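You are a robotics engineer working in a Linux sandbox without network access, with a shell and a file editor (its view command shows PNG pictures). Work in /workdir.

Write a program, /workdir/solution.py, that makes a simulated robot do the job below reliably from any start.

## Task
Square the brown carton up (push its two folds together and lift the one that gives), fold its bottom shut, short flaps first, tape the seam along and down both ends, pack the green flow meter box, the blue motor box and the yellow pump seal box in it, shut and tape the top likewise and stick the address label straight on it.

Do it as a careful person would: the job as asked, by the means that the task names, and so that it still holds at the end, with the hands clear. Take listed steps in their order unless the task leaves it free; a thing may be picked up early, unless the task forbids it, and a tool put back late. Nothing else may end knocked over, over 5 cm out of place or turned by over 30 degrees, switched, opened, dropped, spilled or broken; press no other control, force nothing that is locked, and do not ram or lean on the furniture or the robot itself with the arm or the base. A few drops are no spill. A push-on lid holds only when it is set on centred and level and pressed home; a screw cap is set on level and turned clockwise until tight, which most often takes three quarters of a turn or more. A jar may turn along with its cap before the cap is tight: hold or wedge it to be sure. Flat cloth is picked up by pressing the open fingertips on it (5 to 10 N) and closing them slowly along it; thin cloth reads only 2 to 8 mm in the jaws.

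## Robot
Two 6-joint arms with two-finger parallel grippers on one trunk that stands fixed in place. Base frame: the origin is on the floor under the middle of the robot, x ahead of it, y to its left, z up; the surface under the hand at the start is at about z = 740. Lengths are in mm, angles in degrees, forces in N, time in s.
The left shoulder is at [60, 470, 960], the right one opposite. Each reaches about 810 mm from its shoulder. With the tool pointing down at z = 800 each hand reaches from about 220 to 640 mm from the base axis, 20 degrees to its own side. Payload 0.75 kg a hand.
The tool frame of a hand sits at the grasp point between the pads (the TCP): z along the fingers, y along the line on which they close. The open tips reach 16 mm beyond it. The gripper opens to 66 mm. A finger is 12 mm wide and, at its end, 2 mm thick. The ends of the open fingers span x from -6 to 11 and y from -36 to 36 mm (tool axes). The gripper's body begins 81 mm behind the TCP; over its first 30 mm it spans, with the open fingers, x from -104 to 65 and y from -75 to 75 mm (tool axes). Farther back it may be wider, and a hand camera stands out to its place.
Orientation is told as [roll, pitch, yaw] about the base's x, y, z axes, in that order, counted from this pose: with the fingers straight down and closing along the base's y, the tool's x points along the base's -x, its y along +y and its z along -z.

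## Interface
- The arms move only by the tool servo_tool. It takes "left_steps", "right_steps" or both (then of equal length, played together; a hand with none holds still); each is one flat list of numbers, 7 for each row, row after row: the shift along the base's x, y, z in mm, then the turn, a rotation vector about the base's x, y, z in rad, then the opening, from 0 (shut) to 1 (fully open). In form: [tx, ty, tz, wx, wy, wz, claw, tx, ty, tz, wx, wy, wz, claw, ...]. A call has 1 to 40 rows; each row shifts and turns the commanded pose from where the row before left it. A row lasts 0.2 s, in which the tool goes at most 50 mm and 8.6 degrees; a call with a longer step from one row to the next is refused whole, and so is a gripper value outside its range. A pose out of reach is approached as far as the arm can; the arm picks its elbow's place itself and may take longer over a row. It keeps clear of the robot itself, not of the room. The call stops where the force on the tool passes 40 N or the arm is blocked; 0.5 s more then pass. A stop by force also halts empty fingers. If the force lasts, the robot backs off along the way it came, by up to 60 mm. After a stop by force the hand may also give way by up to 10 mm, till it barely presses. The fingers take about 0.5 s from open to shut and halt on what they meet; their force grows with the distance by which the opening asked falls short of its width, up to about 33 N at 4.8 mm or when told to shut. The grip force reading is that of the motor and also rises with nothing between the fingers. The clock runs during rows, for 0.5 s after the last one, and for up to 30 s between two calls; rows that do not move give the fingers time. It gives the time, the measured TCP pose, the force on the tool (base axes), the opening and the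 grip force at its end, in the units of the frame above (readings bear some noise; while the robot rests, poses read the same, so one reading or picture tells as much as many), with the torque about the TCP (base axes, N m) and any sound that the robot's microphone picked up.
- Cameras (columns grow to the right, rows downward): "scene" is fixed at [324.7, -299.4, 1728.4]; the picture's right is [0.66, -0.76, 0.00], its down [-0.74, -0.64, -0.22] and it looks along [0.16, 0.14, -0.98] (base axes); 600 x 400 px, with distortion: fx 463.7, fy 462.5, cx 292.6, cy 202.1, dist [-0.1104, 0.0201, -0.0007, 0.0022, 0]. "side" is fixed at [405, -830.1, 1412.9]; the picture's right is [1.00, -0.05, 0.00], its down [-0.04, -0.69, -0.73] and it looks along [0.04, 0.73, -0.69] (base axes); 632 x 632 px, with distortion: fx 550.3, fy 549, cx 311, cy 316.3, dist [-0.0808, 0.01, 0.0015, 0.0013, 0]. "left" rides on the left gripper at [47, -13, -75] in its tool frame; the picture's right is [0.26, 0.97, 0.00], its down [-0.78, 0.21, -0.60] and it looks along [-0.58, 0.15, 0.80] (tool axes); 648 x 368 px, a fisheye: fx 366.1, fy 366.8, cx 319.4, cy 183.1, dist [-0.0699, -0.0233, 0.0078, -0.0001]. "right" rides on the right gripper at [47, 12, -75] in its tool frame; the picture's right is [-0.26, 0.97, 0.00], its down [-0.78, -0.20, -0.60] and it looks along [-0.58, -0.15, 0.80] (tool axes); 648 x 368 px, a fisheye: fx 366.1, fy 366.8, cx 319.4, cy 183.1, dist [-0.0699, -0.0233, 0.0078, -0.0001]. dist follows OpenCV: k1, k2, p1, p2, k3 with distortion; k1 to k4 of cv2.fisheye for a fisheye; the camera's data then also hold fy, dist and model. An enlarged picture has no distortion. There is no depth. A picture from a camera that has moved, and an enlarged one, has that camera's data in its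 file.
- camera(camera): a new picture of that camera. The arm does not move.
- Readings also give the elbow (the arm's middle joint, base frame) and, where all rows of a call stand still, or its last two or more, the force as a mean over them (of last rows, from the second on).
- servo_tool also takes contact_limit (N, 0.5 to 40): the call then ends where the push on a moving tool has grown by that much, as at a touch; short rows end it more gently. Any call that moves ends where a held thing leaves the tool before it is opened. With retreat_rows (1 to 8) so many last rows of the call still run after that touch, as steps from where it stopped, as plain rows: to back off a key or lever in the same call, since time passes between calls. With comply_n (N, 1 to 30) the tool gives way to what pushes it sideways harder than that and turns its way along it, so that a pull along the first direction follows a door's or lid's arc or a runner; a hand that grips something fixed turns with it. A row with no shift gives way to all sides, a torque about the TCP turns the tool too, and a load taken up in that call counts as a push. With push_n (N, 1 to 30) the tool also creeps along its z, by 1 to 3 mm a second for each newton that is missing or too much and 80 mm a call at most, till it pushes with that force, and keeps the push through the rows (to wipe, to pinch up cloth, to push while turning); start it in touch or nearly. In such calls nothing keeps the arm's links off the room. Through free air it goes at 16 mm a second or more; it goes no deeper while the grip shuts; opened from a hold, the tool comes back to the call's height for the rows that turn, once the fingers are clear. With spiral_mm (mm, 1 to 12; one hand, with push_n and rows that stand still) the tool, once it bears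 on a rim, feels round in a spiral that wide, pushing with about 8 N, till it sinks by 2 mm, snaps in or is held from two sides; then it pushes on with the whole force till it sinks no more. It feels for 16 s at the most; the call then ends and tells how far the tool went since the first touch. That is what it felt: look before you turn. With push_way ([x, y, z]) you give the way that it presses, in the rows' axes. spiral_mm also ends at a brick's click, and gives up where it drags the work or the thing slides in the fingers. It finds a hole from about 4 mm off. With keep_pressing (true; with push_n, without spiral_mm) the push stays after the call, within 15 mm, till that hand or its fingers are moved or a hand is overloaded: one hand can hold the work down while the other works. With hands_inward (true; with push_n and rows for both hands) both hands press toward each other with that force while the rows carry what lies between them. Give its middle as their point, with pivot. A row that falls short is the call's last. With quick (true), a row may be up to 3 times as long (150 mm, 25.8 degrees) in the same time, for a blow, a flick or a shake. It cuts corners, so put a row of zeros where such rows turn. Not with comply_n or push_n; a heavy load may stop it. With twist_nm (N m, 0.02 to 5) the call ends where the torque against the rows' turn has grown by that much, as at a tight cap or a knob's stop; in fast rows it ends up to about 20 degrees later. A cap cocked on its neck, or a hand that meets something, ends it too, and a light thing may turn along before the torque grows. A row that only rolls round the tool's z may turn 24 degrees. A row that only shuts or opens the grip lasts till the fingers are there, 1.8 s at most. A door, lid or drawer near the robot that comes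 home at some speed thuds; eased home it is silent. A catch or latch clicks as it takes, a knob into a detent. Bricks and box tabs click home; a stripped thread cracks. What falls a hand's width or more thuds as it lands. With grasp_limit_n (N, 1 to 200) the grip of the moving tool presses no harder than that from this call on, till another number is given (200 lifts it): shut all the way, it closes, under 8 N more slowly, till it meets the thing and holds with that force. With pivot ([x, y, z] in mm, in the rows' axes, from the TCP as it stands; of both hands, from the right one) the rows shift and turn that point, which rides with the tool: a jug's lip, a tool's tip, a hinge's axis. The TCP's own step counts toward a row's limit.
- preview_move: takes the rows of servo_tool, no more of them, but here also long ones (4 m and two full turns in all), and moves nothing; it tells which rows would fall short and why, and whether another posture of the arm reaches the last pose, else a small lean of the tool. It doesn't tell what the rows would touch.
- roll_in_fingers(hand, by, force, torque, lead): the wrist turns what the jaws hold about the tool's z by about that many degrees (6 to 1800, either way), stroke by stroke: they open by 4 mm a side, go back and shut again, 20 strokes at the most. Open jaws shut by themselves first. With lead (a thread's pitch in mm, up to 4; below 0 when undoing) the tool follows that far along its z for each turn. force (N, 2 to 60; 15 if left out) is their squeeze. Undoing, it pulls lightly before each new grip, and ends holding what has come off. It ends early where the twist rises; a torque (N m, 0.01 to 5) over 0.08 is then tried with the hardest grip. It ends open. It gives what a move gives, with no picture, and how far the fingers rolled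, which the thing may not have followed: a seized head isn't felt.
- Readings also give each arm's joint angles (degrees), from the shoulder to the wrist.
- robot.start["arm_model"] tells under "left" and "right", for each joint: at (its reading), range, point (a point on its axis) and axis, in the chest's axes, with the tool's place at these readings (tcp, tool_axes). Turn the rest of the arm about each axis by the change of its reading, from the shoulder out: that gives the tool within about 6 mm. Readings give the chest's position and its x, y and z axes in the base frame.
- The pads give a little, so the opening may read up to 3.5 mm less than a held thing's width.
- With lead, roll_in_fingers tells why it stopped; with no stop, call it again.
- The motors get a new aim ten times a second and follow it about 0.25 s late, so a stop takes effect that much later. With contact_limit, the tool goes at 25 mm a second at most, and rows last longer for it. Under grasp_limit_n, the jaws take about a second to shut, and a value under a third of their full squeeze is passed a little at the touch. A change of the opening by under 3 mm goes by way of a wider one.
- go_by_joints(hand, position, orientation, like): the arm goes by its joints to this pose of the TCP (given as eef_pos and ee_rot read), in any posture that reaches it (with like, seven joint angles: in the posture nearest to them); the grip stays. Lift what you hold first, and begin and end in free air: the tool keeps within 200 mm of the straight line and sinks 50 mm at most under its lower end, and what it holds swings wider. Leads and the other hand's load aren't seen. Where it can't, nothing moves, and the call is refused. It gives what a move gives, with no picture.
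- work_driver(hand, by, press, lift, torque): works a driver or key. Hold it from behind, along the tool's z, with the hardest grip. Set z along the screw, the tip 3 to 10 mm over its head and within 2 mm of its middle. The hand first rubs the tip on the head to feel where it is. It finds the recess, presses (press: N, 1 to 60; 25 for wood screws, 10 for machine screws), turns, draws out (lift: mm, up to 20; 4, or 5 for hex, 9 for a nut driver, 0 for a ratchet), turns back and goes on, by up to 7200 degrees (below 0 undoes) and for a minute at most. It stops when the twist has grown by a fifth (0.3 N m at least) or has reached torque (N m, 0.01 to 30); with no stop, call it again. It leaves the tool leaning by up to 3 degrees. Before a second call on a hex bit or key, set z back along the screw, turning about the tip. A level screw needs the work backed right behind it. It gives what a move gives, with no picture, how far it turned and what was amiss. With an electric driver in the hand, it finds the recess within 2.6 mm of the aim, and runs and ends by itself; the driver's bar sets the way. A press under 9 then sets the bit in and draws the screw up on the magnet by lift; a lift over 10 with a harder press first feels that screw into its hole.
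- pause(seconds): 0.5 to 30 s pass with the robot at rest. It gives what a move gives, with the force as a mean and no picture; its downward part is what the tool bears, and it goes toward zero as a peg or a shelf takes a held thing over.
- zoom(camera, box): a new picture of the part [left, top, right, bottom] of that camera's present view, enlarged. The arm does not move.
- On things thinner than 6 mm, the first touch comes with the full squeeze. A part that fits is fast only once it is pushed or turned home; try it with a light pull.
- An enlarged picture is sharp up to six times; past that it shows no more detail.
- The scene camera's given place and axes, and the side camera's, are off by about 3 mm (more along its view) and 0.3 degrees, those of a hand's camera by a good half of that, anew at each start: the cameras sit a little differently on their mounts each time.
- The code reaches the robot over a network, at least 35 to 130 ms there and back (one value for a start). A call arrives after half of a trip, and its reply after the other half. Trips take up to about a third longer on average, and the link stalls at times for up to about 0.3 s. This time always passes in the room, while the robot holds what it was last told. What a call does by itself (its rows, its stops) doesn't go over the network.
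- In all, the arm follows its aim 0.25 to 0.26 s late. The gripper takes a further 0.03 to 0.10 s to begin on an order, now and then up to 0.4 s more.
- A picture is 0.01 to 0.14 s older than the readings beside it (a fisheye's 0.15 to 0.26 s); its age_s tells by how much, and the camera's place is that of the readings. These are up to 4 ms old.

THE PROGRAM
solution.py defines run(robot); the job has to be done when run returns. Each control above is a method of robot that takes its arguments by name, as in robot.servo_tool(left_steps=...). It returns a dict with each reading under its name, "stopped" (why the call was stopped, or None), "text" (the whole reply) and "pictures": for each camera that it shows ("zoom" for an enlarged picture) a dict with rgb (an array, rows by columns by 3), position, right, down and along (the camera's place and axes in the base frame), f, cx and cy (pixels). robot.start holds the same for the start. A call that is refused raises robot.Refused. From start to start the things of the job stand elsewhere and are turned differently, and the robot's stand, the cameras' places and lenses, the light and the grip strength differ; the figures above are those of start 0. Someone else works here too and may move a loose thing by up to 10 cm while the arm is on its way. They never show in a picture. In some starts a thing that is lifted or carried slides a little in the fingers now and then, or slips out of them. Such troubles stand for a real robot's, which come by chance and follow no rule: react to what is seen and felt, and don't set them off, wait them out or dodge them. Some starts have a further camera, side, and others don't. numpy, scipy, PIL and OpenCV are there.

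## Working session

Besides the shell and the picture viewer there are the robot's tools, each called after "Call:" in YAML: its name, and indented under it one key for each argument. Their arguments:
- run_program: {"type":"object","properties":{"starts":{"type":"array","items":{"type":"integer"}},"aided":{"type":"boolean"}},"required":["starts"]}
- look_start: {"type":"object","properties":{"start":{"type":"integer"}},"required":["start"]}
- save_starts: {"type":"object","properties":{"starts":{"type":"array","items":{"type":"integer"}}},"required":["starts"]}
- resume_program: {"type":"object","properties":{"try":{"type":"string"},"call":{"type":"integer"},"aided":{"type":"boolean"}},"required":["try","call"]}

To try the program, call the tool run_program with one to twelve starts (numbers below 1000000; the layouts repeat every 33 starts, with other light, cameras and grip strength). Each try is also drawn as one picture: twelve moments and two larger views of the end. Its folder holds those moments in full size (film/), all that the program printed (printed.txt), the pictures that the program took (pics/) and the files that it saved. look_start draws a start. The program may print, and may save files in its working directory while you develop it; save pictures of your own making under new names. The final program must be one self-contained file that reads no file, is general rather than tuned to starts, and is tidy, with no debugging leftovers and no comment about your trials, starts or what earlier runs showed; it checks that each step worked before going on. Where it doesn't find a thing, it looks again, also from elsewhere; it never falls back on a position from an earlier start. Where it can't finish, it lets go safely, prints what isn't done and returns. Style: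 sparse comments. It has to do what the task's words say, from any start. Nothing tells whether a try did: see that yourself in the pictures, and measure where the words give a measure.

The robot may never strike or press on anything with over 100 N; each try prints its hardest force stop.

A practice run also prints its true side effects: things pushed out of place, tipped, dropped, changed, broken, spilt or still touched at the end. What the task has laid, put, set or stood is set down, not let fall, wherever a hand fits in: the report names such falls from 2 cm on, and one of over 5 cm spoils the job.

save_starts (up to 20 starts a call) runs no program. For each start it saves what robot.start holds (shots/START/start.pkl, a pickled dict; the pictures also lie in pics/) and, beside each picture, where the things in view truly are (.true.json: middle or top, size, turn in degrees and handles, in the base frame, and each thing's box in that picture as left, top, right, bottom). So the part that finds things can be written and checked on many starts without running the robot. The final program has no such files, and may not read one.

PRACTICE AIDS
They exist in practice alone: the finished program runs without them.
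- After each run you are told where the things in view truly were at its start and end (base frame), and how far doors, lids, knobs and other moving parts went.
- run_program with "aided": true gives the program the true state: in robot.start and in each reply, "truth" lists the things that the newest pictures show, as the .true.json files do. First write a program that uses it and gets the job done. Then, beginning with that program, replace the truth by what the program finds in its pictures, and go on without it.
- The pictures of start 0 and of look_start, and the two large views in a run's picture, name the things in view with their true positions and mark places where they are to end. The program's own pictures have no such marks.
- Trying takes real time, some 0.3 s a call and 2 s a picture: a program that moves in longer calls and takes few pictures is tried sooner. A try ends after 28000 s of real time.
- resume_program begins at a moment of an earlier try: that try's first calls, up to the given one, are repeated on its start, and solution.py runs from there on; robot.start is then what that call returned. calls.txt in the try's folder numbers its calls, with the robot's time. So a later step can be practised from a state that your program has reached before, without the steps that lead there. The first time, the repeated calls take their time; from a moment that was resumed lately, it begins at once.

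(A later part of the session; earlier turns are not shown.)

```bash
cd /workdir; cat src/a_geometry.py src/b_arms.py; cat dry.py
```

```text
"""Squares, tapes, packs, shuts and labels the carton. Millimetres, degrees and newtons throughout."""
import contextlib
import copy
import itertools
import re
from collections import namedtuple

import cv2
import numpy as np

X, Y, Z = np.eye(3)
NONE = np.zeros(3)
HANDS = ("left", "right")
TABLE = 740.0


class Trouble(Exception):
    pass


class Slipped(Trouble):
    pass


# ---------------------------------------------------------------- geometry

def vec(*v):
    return np.array(v, float)


def norm(v):
    return float(np.linalg.norm(v))


def unit(v):
    return v / norm(v)


def sin(a):
    return np.sin(np.radians(a))


def cos(a):
    return np.cos(np.radians(a))


def wrap(a, period=360):
    return (a + period / 2) % period - period / 2


def heading(v):
    return float(np.degrees(np.arctan2(v[1], v[0])))


def spin(v):
    return cv2.Rodrigues(np.radians(v))[0]


def turn(axis, angle):
    return spin(unit(axis) * angle)


def between(R0, R1):
    return np.degrees(cv2.Rodrigues(R1 @ R0.T)[0].ravel())


def axes(z, y):
    z = unit(z)
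    y = unit(y - z * (y @ z))
    return np.column_stack([np.cross(y, z), y, z])


def down(head, tilt=0, roll=0):
    """The tool's axes with the fingers down, leaning by tilt so that they point toward the heading."""
    return turn(Z, head) @ turn(Y, -tilt) @ turn(Z, roll) @ np.diag([-1.0, 1, -1])


class Pose:
    def __init__(self, p, R=np.eye(3)):
        self.p, self.R = np.array(p, float), R
        self.u, self.v, self.w = R.T

    def __call__(self, u, v=0, w=0):
        return self.p + self.R @ (u, v, w)

    def __matmul__(self, other):
        return Pose(self(*other.p), self.R @ other.R)

    def __add__(self, shift):
        return Pose(self.p + shift, self.R)

    def __sub__(self, shift):
        return Pose(self.p - shift, self.R)

    @property
    def yaw(self):
        return heading(self.u)

    def inverse(self):
        return Pose(-self.p @ self.R, self.R.T)

    def world(self, points):
        return points @ self.R.T + self.p

    def local(self, points):
        return (points - self.p) @ self.R

    def toward(self, other, t):
        return Pose(self.p + (other.p - self.p) * t, spin(between(self.R, other.R) * t) @ self.R)


def level(x, y, z, yaw):
    return Pose((x, y, z), turn(Z, yaw))


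def nudge(x):
    return Pose(x[:3], spin(x[3:6]))


def cuboid(size, middle=NONE):
    face = vec([-1, -1, 1], [1, -1, 1], [1, 1, 1], [-1, 1, 1])
    return np.array([np.roll(face * (1, 1, s), k, 1) for k in range(3) for s in (1, -1)]) * size / 2 + middle


def frustum(low, high, n):
    """Points through the solid between two rectangles, each given as (x0, x1, y0, y1, z)."""
    return np.array([(x, y, r[4]) for r in np.linspace(low, high, n[2])
                     for x in np.linspace(r[0], r[1], n[0]) for y in np.linspace(r[2], r[3], n[1])])


class Block:
    def __init__(self, pose, size):
        self.pose, self.size = pose, np.array(size, float)

    def gap(self, points):
        d = np.abs(self.pose.local(points)) - self.size / 2
        return float((np.linalg.norm(np.maximum(d, 0), axis=-1) + np.minimum(d.max(-1), 0)).min())

    def points(self):
        a, b, c = self.size / 2
        n = np.clip(self.size // 25 + 2, 2, 12).astype(int)
        return self.pose.world(frustum((-a, a, -b, b, -c), (-a, a, -b, b, c), n))


class Cluster(Block):
    """Blocks that lie within a bounding one."""

    def __init__(self, pose, size, parts):
        super().__init__(pose, size)
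        self.parts = parts

    def gap(self, points):
        gap = super().gap(points)
        return gap if gap > 25 else clearance(points, self.parts)


def clearance(points, blocks):
    return min((b.gap(points) for b in blocks), default=1e3)


# ---------------------------------------------------------------- the arms

UPPER, ELBOW_SET, FORE, HAND, TIP, JAW = 305.9, 11.31, 300.0, 199.7, 16.0, 66.0
REACH = 599.0
LIMITS = vec([-172, -101, 6, -172, -102, -172], [172, 68, 174, 172, 123, 172])
STIFFNESS = vec(70, 250, 180, 28, 45, 6.5) * np.pi / 180     # N m per degree
FRICTION = vec(0.27, 0.66, 0.5, 0.22, 0.15, 0.36)            # degrees by which a joint trails
SAG = vec(0, 3.3, 1.3, 5.3, 3.5, 0)                          # degrees per metre of lever
REST = vec(-25, -18, 112, 0, 80, 0)
BODY = [frustum((-22, 28, -76, 76, -78), (-22, 28, -76, 76, -110), (3, 8, 2)),
        frustum((28, 62, -28, 28, -74), (28, 62, -28, 28, -96), (2, 3, 2)),
        frustum((-107, -54, -27, 27, -93), (-117, -30, -27, 27, -116), (4, 3, 2)),
        frustum((-100, -30, -27, 27, -126), (-80, -30, -27, 27, -136), (3, 3, 2)),
        frustum((-35, 35, -35, 35, -110), (-35, 35, -35, 35, -225), (3, 3, 5))]

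Aim = namedtuple("Aim", "pose width force", defaults=(None, NONE))


def tips(point, R, width=None, force=NONE):
    return Aim(Pose(point - TIP * R[:, 2], R), width, force)


def series(steps):
    return {hand: [step[hand] for step in steps] for hand in steps[0]}


def fingers(width):
    w = width / 2
    one = frustum((-6, 6, w, w + 2, TIP), (-28, 28, w, w + 30, -56), (3, 2, 7))
    return [one, one * (1, -1, 1)]


def reading(reply, hand):
    roll, pitch, yaw = reply[hand + "_ee_rot"]
    return Pose(reply[hand + "_eef_pos"], turn(Z, yaw) @ turn(Y, pitch) @ turn(X, roll) @ down(0))


class Arm:
    """One arm. Its true joint angles differ from the read ones by a bias and a flex, both found from pictures."""

    def __init__(self, hand, reply):
        self.hand, self.side = hand, 1 if hand == "right" else -1
        self.shoulder = vec(*reply["arm_model"][hand]["point"][1]) + reply["chest position"]
        self.error, self.way = np.zeros(10), np.zeros(6)
        self.take_up()
        self.read(reply)
        self.lens = self.told.inverse() @ camera_pose(reply["pictures"][hand])
        self.opening = self.width
        self.anchor()

    def take_up(self, points=np.zeros((0, 3)), weight=0.0, nose=NONE):
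        """Notes what the hand holds: points through it, its weight, and the point with which it presses."""
        self.carried, self.weight, self.nose = points, weight, nose

    def read(self, reply):
        self.told = reading(reply, self.hand)
        self.q = np.delete(vec(*reply[self.hand + "_joint angles"]), 2)
        self.width = reply[self.hand + "_width"]

    def chain(self, q):
        """The tool's pose, and a point and the axis of each joint."""
        waist = turn(Z, self.side * q[0])
        elbow = self.shoulder + waist @ (sin(q[1] + ELBOW_SET), 0, cos(q[1] + ELBOW_SET)) * UPPER
        fore = waist @ turn(Y, q[1] + q[2]) @ turn(Z, self.side * q[3])
        wrist = elbow + fore[:, 2] * FORE
        R = fore @ turn(Y, q[4]) @ turn(Z, self.side * q[5])
        return (Pose(wrist + R[:, 2] * HAND, R), vec(self.shoulder, self.shoulder, elbow, wrist, wrist, wrist),
                vec(Z * self.side, waist[:, 1], waist[:, 1], fore[:, 2] * self.side, fore[:, 1], R[:, 2] * self.side))

    def fk(self, q):
        return self.chain(q)[0]

    def stretch(self, pose):
        return norm(pose(0, 0, -HAND) - self.shoulder)

    def ik(self, pose, bend=1):
        """Joint angles with the wrist bent the given way, or None."""
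        w = pose(0, 0, -HAND) - self.shoulder
        d = norm(w)
        if not 150 < d < REACH + 3:
            return None
        lift = 90 - np.degrees(np.arcsin(w[2] / d))
        upper = lift - np.degrees(np.arccos((UPPER ** 2 + d * d - FORE ** 2) / (2 * UPPER * d))) - ELBOW_SET
        fore = lift + np.degrees(np.arccos((FORE ** 2 + d * d - UPPER ** 2) / (2 * FORE * d)))
        M = (turn(Z, heading(w)) @ turn(Y, fore)).T @ pose.R
        q = vec(self.side * heading(w), upper, fore - upper, self.side * heading(bend * M[:, 2]),
                bend * np.degrees(np.arccos(np.clip(M[2, 2], -1, 1))),
                self.side * heading(bend * M[2] * (-1, 1, 1)))
        return q if self.slack(q) > 0 else None

    def slack(self, q):
        """How far the joints are from their ends and the wrist from straight."""
        read = q - self.error[:6]
        return min((read - LIMITS[0]).min(), (LIMITS[1] - read).min(), read[4] * np.sign(q[4]) - 5)

    def lean(self, pose, limit=REACH - 6):
        """The pose, tilted away from the shoulder as far as the reach needs."""
        axis = np.cross(pose.p - self.shoulder, Z)
        for angle in range(0, 70, 2):
            leaning = Pose(pose.p, turn(axis, angle) @ pose.R)
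            if self.stretch(leaning) < limit:
                break
        return leaning

    def levers(self, q):
        pose, points, axis = self.chain(q)
        elbow, wrist, hand = points[2], points[3], pose(0, 0, 90 - HAND)
        masses = vec(hand, (elbow + wrist + hand) / 3, (wrist + hand) / 2, hand, hand, hand)
        return (np.cross(masses - points, -Z) * axis).sum(1) / 1000

    def bias(self, levers, error=None):
        error = self.error if error is None else error
        return error[:6] + np.r_[0, error[6:10], 0] * (levers - (0, 0.3, 0.2, 0, 0, 0))

    @property
    def actual(self):
        return self.q + self.bias(self.levers(self.q))

    @property
    def pose(self):
        return self.fk(self.actual) @ self.fk(self.q).inverse() @ self.told

    @property
    def tip(self):
        return self.pose(0, 0, TIP)

    def cloud(self, width=None):
        return np.vstack(BODY + fingers(self.opening if width is None else width) + [self.carried])

    def give(self, q, force):
        """How far the joints' commands lie from q while the tool is there and exerts the force, friction aside."""
        (pose, points, axis), levers = self.chain(q), self.levers(q)
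        moment = np.cross(pose(*self.nose) - points, force) + np.cross(pose(*self.nose / 3) - points, Z * self.weight)
        torque = (moment * axis).sum(1) / 1000
        return torque / STIFFNESS - SAG * levers - self.bias(levers)

    def anchor(self):
        """At rest in free air the readings tell where the command stands."""
        self.joints, self.force = self.actual, NONE
        self.drive = self.joints + self.give(self.joints, NONE)
        self.sent = self.fk(self.drive + FRICTION * self.way)

    def command(self, q, force):
        drive = q + self.give(q, force)
        self.way = np.clip(self.way + (drive - self.drive) / 0.08, -1, 1)
        self.joints, self.force, self.drive = q, force, drive
        return self.fk(drive + FRICTION * self.way)

    @property
    def goal(self):
        return self.fk(self.joints)


class Arms:
    def __init__(self, robot):
        self.robot = robot
        self.left, self.right = (Arm(hand, robot.start) for hand in HANDS)
        self.both = (self.left, self.right)
        self.heard = ""

    def take(self, reply):
        for arm in self.both:
            arm.read(reply)
        self.heard += " ".join(re.findall(r"heard.*", reply["text"]))
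        return reply

    def wait(self, seconds):
        self.take(self.robot.pause(seconds=seconds))

    def play(self, tracks, **options):
        """Runs lists of (joints, width, force), an entry to a row. False if the call was stopped."""
        poses = {arm: [arm.sent] + [arm.command(q, force) for q, _, force in track] for arm, track in tracks.items()}
        rows = {arm: [] for arm in tracks}
        for i in range(len(next(iter(tracks.values())))):
            steps = {arm: (P[i + 1].p - P[i].p, between(P[i].R, P[i + 1].R)) for arm, P in poses.items()}
            n = int(max(max(norm(shift) / 49.5, norm(angle) / 8.5) for shift, angle in steps.values())) + 1
            for arm, (shift, angle) in steps.items():
                rows[arm] += [np.r_[shift / n, np.radians(angle) / n, np.clip(tracks[arm][i][1] / JAW, 0, 1)]] * n
        for first in range(0, len(next(iter(rows.values()))), 40):
            steps = {arm.hand + "_steps": np.ravel(r[first:first + 40]).tolist() for arm, r in rows.items()}
            stopped = self.take(self.robot.servo_tool(**steps, **options))["stopped"]
            if stopped:
                found = re.search(r"row (\d+)", stopped)
                for arm, r in rows.items():
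                    self.halted(arm, r[:first + (int(found[1]) if found else 1)], "row's line" in stopped)
                if "left the tool" in stopped:
                    raise Slipped("a thing slipped out of the fingers")
                if "as was asked" not in stopped:
                    raise Trouble("the %s" % stopped.split(";")[0].replace("stopped", "arm stopped", 1))
                return False
        for arm in tracks:
            arm.sent, arm.opening = poses[arm][-1], tracks[arm][-1][1]
        return True

    @staticmethod
    def halted(arm, rows, on_line):
        sent = arm.sent
        for row in rows:
            sent = Pose(sent.p + row[:3], spin(np.degrees(row[3:6])) @ sent.R)
        line = rows[-1][:3]
        arm.anchor()
        arm.opening = rows[-1][6] * JAW
        arm.sent = sent + line * ((arm.told.p - sent.p) @ line) / (line @ line + 1e-9) if on_line else arm.told

    def move(self, left=None, right=None, speed=120, rate=36, **options):
        """Takes each hand along straight lines through its aims. Lists for two hands are played together."""
        ways = {arm: way if isinstance(way, list) else [way] for arm, way in zip(self.both, (left, right)) if way}
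        last = {arm: Aim(arm.goal, arm.opening, arm.force) for arm in ways}
        tracks = {arm: [] for arm in ways}
        for i in range(max(map(len, ways.values()))):
            aims = {arm: way[min(i, len(way) - 1)] for arm, way in ways.items()}
            n = int(max(max(norm(a.pose.p - last[arm].pose.p) / speed, norm(a.force - last[arm].force) / 25,
                            norm(between(last[arm].pose.R, a.pose.R)) / rate) for arm, a in aims.items()) * 5) + 1
            for arm, aim in aims.items():
                was = last[arm]
                last[arm] = aim = aim._replace(width=was.width if aim.width is None else aim.width)
                for t in np.arange(1, n + 1) / n:
                    q = arm.ik(arm.lean(was.pose.toward(aim.pose, t), REACH), np.sign(arm.joints[4]))
                    if q is None or np.abs(q - (tracks[arm][-1][0] if tracks[arm] else arm.joints)).max() > 60:
                        raise Trouble("the %s hand cannot reach %s" % (arm.hand, aim.pose.p.round()))
                    tracks[arm].append((q, aim.width, was.force + (aim.force - was.force) * t))
        return self.play(tracks, **options)

    def go(self, arm, way, **options):
        return self.move(**{arm.hand: way}, **options)

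    def glide(self, left=None, right=None, within=None, **options):
        """A move that ends in free air; with a tolerance, what is left of the error is taken out."""
        ways = {arm: way for arm, way in zip(self.both, (left, right)) if way}
        for _ in range(3):
            self.move(**{arm.hand: way for arm, way in ways.items()}, **options)
            goals = {arm: arm.goal for arm in ways}
            for arm in ways:
                arm.anchor()
< truncated lines 395-527 >
```

```bash
cd /workdir; cat dry.py; sed -n 225,259p src/b_arms.py; cat src/k_job.py
```

```text
from dev import *
import dev
LAY=pickle.load(open('/workdir/lay.pkl','rb'))
def parts(a):
    n=[('rail',(-22,28,-76,76,-110,-78)),('cube',(28,62,-24,24,-96,-74)),('mount',(-114,-60,-27,27,-132,-94)),('arm',(-70,-22,-20,20,-138,-115)),('wrist',(-33,33,-33,33,-230,-110))]
    o={k:Block(a.pose@Pose(np.reshape(v,(3,2)).mean(1)),np.diff(np.reshape(v,(3,2))).ravel()) for k,v in n}; w=a.opening/2
    for z in (4,-20,-44,-66):
        t=min(1,(16-z)/72)
        for sg in(1,-1): o[f'fin{z}{sg}']=Block(a.pose@Pose((0,sg*(w+1+14*t),z)),(12+44*t,2+28*t,24))
    if len(a.carried) and a.weight:
        G=a.pose@a.gunpose; o.update({k:Block(G@p.pose,p.size*(.9,.9,1)) for k,p in GUN_PARTS.items()})
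    return o
def hands(a,b):
    A,B=parts(a),parts(b); PA={k:v.points() for k,v in A.items()}; PB={k:v.points() for k,v in B.items()}
    return min((min(A[i].gap(PB[j]),B[j].gap(PA[i])),f':{i[:5]}/{j[:5]}') for i in A for j in B if norm(A[i].pose.p-B[j].pose.p)<200) if any(norm(x.pose.p-y.pose.p)<200 for x in A.values() for y in B.values()) else (99,'')
main.find_gun=lambda views,near=None:near
SEED=int(os.environ.get('S',0))
class Fake:
    Refused=ValueError
    def __init__(s,k): s.start=pickle.load(open(f'/workdir/shots/{k}/start.pkl','rb'))
class Dry(Job):
    verbose=False
    def setup(s,k):
        s.right.gunpose=GUN_GRASP.inverse(); s.k=k; s.t=0; s.notes=[]; s.lay=LAY[k]; s.picks=''
    def caller(s):
        st=sys._getframe(2)
        while st.f_back and st.f_code.co_name in('move','go','glide','fly','sweep','travel','send','grip','rest','play','hop'): st=st.f_back
        return f'{st.f_code.co_name}:{st.f_lineno}'
    def play(s,tracks,**o):
        n=len(next(iter(tracks.values()))); s.t+=n*.2+.6; worst={}
        for i in range(n):
            for a,t in tracks.items():
                a.command(t[i][0],t[i][2]); a.q=t[i][0]; a.told=a.fk(a.q); a.width=a.opening=t[i][1]
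            if i%2 and i<n-1: continue
            for a in tracks:
                P=a.pose.world(a.cloud()); b=s.left if a is s.right else s.right
                G={k:x.gap(P) for k,x in {**s.things,'plat':PLATFORM,'back':BACK,'table':TABLE_TOP}.items() if k!='unknown'}
                
                if norm(a.pose.p-b.pose.p)<450 and os.environ.get('H'):
                    g,nm=hands(a,b); G['hand'+nm]=g-6
                for k,g in G.items(): worst[a.hand[0]+'-'+k]=min(g,worst.get(a.hand[0]+'-'+k,1e3))
        c=s.caller(); f=c.split(':')[0]
        bad={k:round(g) for k,g in worst.items() if g<2 and not('carton' in k and f not in('take_label','pick','take_gun','return_gun','bend_wrist','clear_space','carry','pack','line_up','shut')) and not('table' in k and g>-2.5)
             and not(f in('pick','put','release','slide') and k[2:] in BOXES and (g>-2 or n==2)) and not(f in('take_gun','put_gun','slide_gun') and k[2:] in('handle','table'))}
        if bad: s.notes.append(f'{c} {bad}')
        if s.verbose: print(c,n,*[f'{a.hand[0]} {I(a.pose.p)} q {I(a.q)} |' for a in tracks],bad or '')
        s.heard='snap' if f=='lay_strip' and s.carton.local(s.right.pose(*s.right.nose))[0]<-215 else 'rip'*9
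        return True
    def grip(s,a,w):
        super().grip(a,w); f=sys._getframe(1); n=f.f_code.co_name
        if n=='pick': s.picks+=f" {a.hand[0].upper()}{f.f_locals['colour'][0]}{pitch_of(f.f_locals['grasp']):.0f}"
        return {'pick':lambda:girth(f.f_locals['box'],f.f_locals['grasp'])-1.5,'take_gun':lambda:22,'lift_by_flap':lambda:3}.get(n,lambda:w)()
    def hop(s,a,q): a.q=q; a.told=a.fk(q); a.anchor()
    def wait(s,t): s.t+=t
    def look(s,*a): return []
    def search(s,finder,where,what): return {'the tape gun':getattr(s,'gun',None),'the label':getattr(s,'label',None)}[what]
    def see_box(s,c,v): return s.things[c]
    def see_gun(s,*a): return 0
    def stuck_label(s): return s.carton@LABEL_PLACE
    def label_in_hand(s,h): return Pose(NONE)
    def see_carton(s,*a,**k): pass
    def fit_carton(s,v): return main.Fit(None,1,1000),s.carton
    def approach_lying(s,**aims): s.travel(**aims)
    def taped(s,b,glare=True): return glare
    def see_lying(s,*angles,arms=()):
        s.angle=18 if angles==(FLAT,18) else s.angle if len(angles)==4 else 87 if 86 in angles else FLAT; s.things['carton']=lying_block(s.base,s.angle)
    def survey(s):
        L=s.lay; s.angle=FLAT; s.rest(); s.base=level(*L['flat'][:2],TABLE,L['flat'][2]); s.see_lying(FLAT); s.things.update(L['boxes'])
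        s.lay_gun(L['gun'] or level(470,-620,769,10)); s.lay_label(L['label'])
        s.rng=np.random.default_rng([s.k,SEED])
        for _ in range(50*bool(SEED)):
            c=list(BOXES)[s.rng.integers(3)]; b=s.things[c]; n=Block(level(*(b.pose.p+turn(Z,s.rng.uniform(0,360))@X*s.rng.uniform(30,100)),b.pose.yaw+s.rng.normal()*15),b.size)
            if clearance(n.points(),s.obstacles(c))>8 and n.pose.p[0]>EDGE+20 and n.pose.p[1]<340: s.things[c]=n; break
    def plan_packing(s,c):
        p=super().plan_packing(c)
        if p: s.picks+=' [%.0f]'%min(s.fits(s.right,p.place@p.grasp+Z*up,s.obstacles(c,'carton')+panels(s.carton,s.flaps),p.opening) for up in(0,25,50))
        return p
    def put(s,a,place,*r):
        s.picks+='>'+I(place.p[:2]).replace(' ',','); c=s.held[a][0]; super().put(a,place,*r)
        if SEED: b=s.things[c]; s.things[c]=Block(level(*(b.pose.p+s.rng.normal(size=3)*(3,3,0)),b.pose.yaw+s.rng.normal()*3),b.size)
    def roll_over(s):
        super().roll_over()
        if SEED: s.stand(level(*(s.carton.p+s.rng.normal(size=3)*(6,6,0)),s.carton.yaw+s.rng.normal()*2),s.flaps)
    def move(s,left=None,right=None,**o):
        for a,w in zip(s.both,(left,right)):
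            for x in (w if isinstance(w,list) else [w] if w else []):
                if a.stretch(x.pose)>REACH+10: s.notes.append(f'{s.caller()} {a.hand} stretch {a.stretch(x.pose):.0f}')
        return super().move(left,right,**o)
    def slide(s,w,f):
        s.picks+=' slide'+''.join(h[0] for h in w); super().slide(w,f)
    def dragx(s):
        s.picks+=' drag'; super().drag()
if __name__=='__main__':
    ks=[int(a) for a in sys.argv[1:]] or range(33); Dry.verbose=bool(os.environ.get('V'))
    for k in ks:
        s=Dry(Fake(k)); s.setup(k); t0=time.time(); end='ok'
        for name,step in s.steps():
            try: step()
            except Trouble as e: end=f'{name}: {e} @ {traceback.extract_tb(e.__traceback__)[1].name}:{[f.lineno for f in traceback.extract_tb(e.__traceback__)[1:4]]}'; break
        op=getattr(s,'opening_place',s.base)
        print(k,f'{s.t:.0f}s',I([*op.p[:2],op.yaw]),s.picks[:150],'=>',end); 
        for n in list(dict.fromkeys(s.notes))[:int(os.environ.get('N',8))]: print('     ',n)
    def go(self, arm, way, **options):
        return self.move(**{arm.hand: way}, **options)

    def glide(self, left=None, right=None, within=None, **options):
        """A move that ends in free air; with a tolerance, what is left of the error is taken out."""
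        ways = {arm: way for arm, way in zip(self.both, (left, right)) if way}
        for _ in range(3):
            self.move(**{arm.hand: way for arm, way in ways.items()}, **options)
            goals = {arm: arm.goal for arm in ways}
            for arm in ways:
                arm.anchor()
            ways = {arm: Aim(g) for arm, g in goals.items() if within and norm(g.p - arm.pose.p) > within}
            if not ways:
                break

    def fly(self, arm, way, **options):
        self.glide(**{arm.hand: way}, **options)

    def sweep(self, routes, speed=210, rate=38):
        """Takes arms through lists of joint angles, in free air."""
        tracks = {arm: [] for arm in routes}
        for arm, route in routes.items():
            for q0, q1 in zip([arm.joints] + route, route):
                P = [arm.fk(q) for q in np.linspace(q0, q1, 6)]
                n = int(25 * max(max(norm(b.p - a.p) / speed, norm(between(a.R, b.R)) / rate)
                                 for a, b in zip(P, P[1:]))) + 1
                tracks[arm] += [(q, arm.opening, NONE) for q in np.linspace(q0, q1, n + 1)[1:]]
        n = max(map(len, tracks.values())) + 1
        self.play({arm: track + track[-1:] * (n - len(track)) for arm, track in tracks.items()})
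        for arm in routes:
            arm.anchor()

    def grip(self, arm, width):
        self.play({arm: [(arm.joints, width, arm.force)] * 2})
        return arm.width

# ---------------------------------------------------------------- the job

class Job(Labeller):
    def __init__(self, robot):
        super().__init__(robot)
        self.carton, self.shear, self.pushed, self.strips, self.rolled = None, 0.0, set(), [], False
        self.gun_home = self.last_carried = self.doubted = None
        self.stances = {colour: stances(colour)[:1] for colour in BOXES}     # how each box may be lying
        self.leeway = dict.fromkeys(BOXES, -2)      # the least gap at which a hand goes for a box

    def survey(self):
        self.things["unknown"] = Block(Pose((500, 0, TABLE + 40)), (600, 2000, 80))
        self.rest()
        flat = self.search(lambda views: find_flat(self.steepest(views)), vec(430, -200, TABLE), "the carton")
        views = self.look()
        boxes = {c: box for c in BOXES for box in [find_box(self.steepest(views), c, self.stances[c])] if box}
        middle = (level(flat[0], flat[1], TABLE, flat[2]) @ MIDDLE).p
        tours = {arm: self.outlooks(arm, middle + Y * (70 - 30 * arm.side), 7) for arm in self.both}
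        for stops in zip(*tours.values()):
            self.sweep({arm: self.route(arm, q) for arm, q in zip(tours, stops)})
            self.wait(0.5)
            views += [self.view(hand) for hand in HANDS]
        self.rest()
        now = self.search(lambda some: find_flat(self.steepest(some)), middle, "the carton")
        again = self.steepest(self.look())
        shifts = [norm(box.pose.p - (find_box(again, c, self.stances[c], box) or box).pose.p) for c, box in boxes.items()]
        if max(shifts + [norm(now[:2] - flat[:2])]) > 10:
            raise Trouble("something has moved")
        found = self.calibrate(views, flat, boxes)
        if not found:
            raise Trouble("the cameras' pictures do not agree")
        self.base, self.angle = level(*found.x[:2], TABLE, found.x[2]), FLAT
        self.see_lying(FLAT)
        self.lay_gun(self.search(find_gun, vec(440, -580, TABLE), "the tape gun"))
        self.lay_label(self.search(find_label, vec(540, 130, FEEDER_TOP), "the label"))
        views = self.look()
        for colour in BOXES:
            self.see_box(colour, views)
        del self.things["unknown"]

    def pack_all(self):
        self.settle()
        for _ in range(3):
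            if max(self.flaps[::2]) > -18:
                self.splay()
                self.settle()
        self.pack()

    def recover(self):
        """Takes the hands back from wherever they stopped, and sets down what they hold."""
        for arm, (name, _) in list(self.held.items()):
            if name == "carton" and arm.width > 0.5:
                self.go(arm, Aim(arm.pose - Z * 25, None, -Z * 2), speed=40)
            if name == "carton" or name != "label" and arm.width < 8:
                self.lose(arm, 40)
                if name == "gun":
                    self.lay_gun(level(*arm.pose.p[:2], TABLE + 29, 0))
        for arm in self.both:
            if arm.pose.p[2] < self.skyline() + 40 and np.abs(arm.joints - REST).max() > 4:
                back = arm.lean(arm.pose @ Pose(-Z * 30) + Z * 15)
                self.fly(arm, [Aim(back), Aim(arm.lean(back + Z * 80))], speed=80)
        for arm in self.both + self.both[:1]:
            with contextlib.suppress(Trouble):
                if arm not in self.held:
                    self.rest(arm)
        for arm, (name, _) in list(self.held.items()):
            if name == "gun":
                self.put_gun()
            elif name in BOXES:
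                self.put(arm, self.origin, JAW)
        self.rest()

    def give_up(self):
        if self.held.get(self.left, [""])[0] == "label":
            self.send(self.left, label_pinch(self.label, self.held[self.left][1], 10, 40))
            self.go(self.left, label_pinch(self.label, self.held[self.left][1], 10, 8), speed=40)
            self.release(self.left, 26)
        self.recover()

    def attempt(self, step):
        """Runs the step, and again after a trouble. Gives the last trouble, or None."""
        for _ in range(5):
            try:
                return step()
            except Exception as error:
                trouble = error
            for _ in range(2):
                    self.recover()
                    break
        return trouble

    def steps(self):
        return [("finding the things", self.survey), ("squaring the carton", self.square_up),
                ("standing it up", self.stand_up), ("shutting the bottom", self.shut), ("taping the bottom", self.tape),
                ("turning the carton over", self.turn_over), ("packing", self.pack_all), ("shutting the top", self.shut),
                ("taping the top", self.tape), ("sticking the label on", self.stick_label)]


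def run(robot):
    job = Job(robot)
    steps = job.steps()
    for i, (_, step) in enumerate(steps):
        trouble = job.attempt(step)
        if trouble:
                job.give_up()
            print("Stopped: %s. Not done: %s." % (trouble, ", ".join(name for name, _ in steps[i:])))
            return
```

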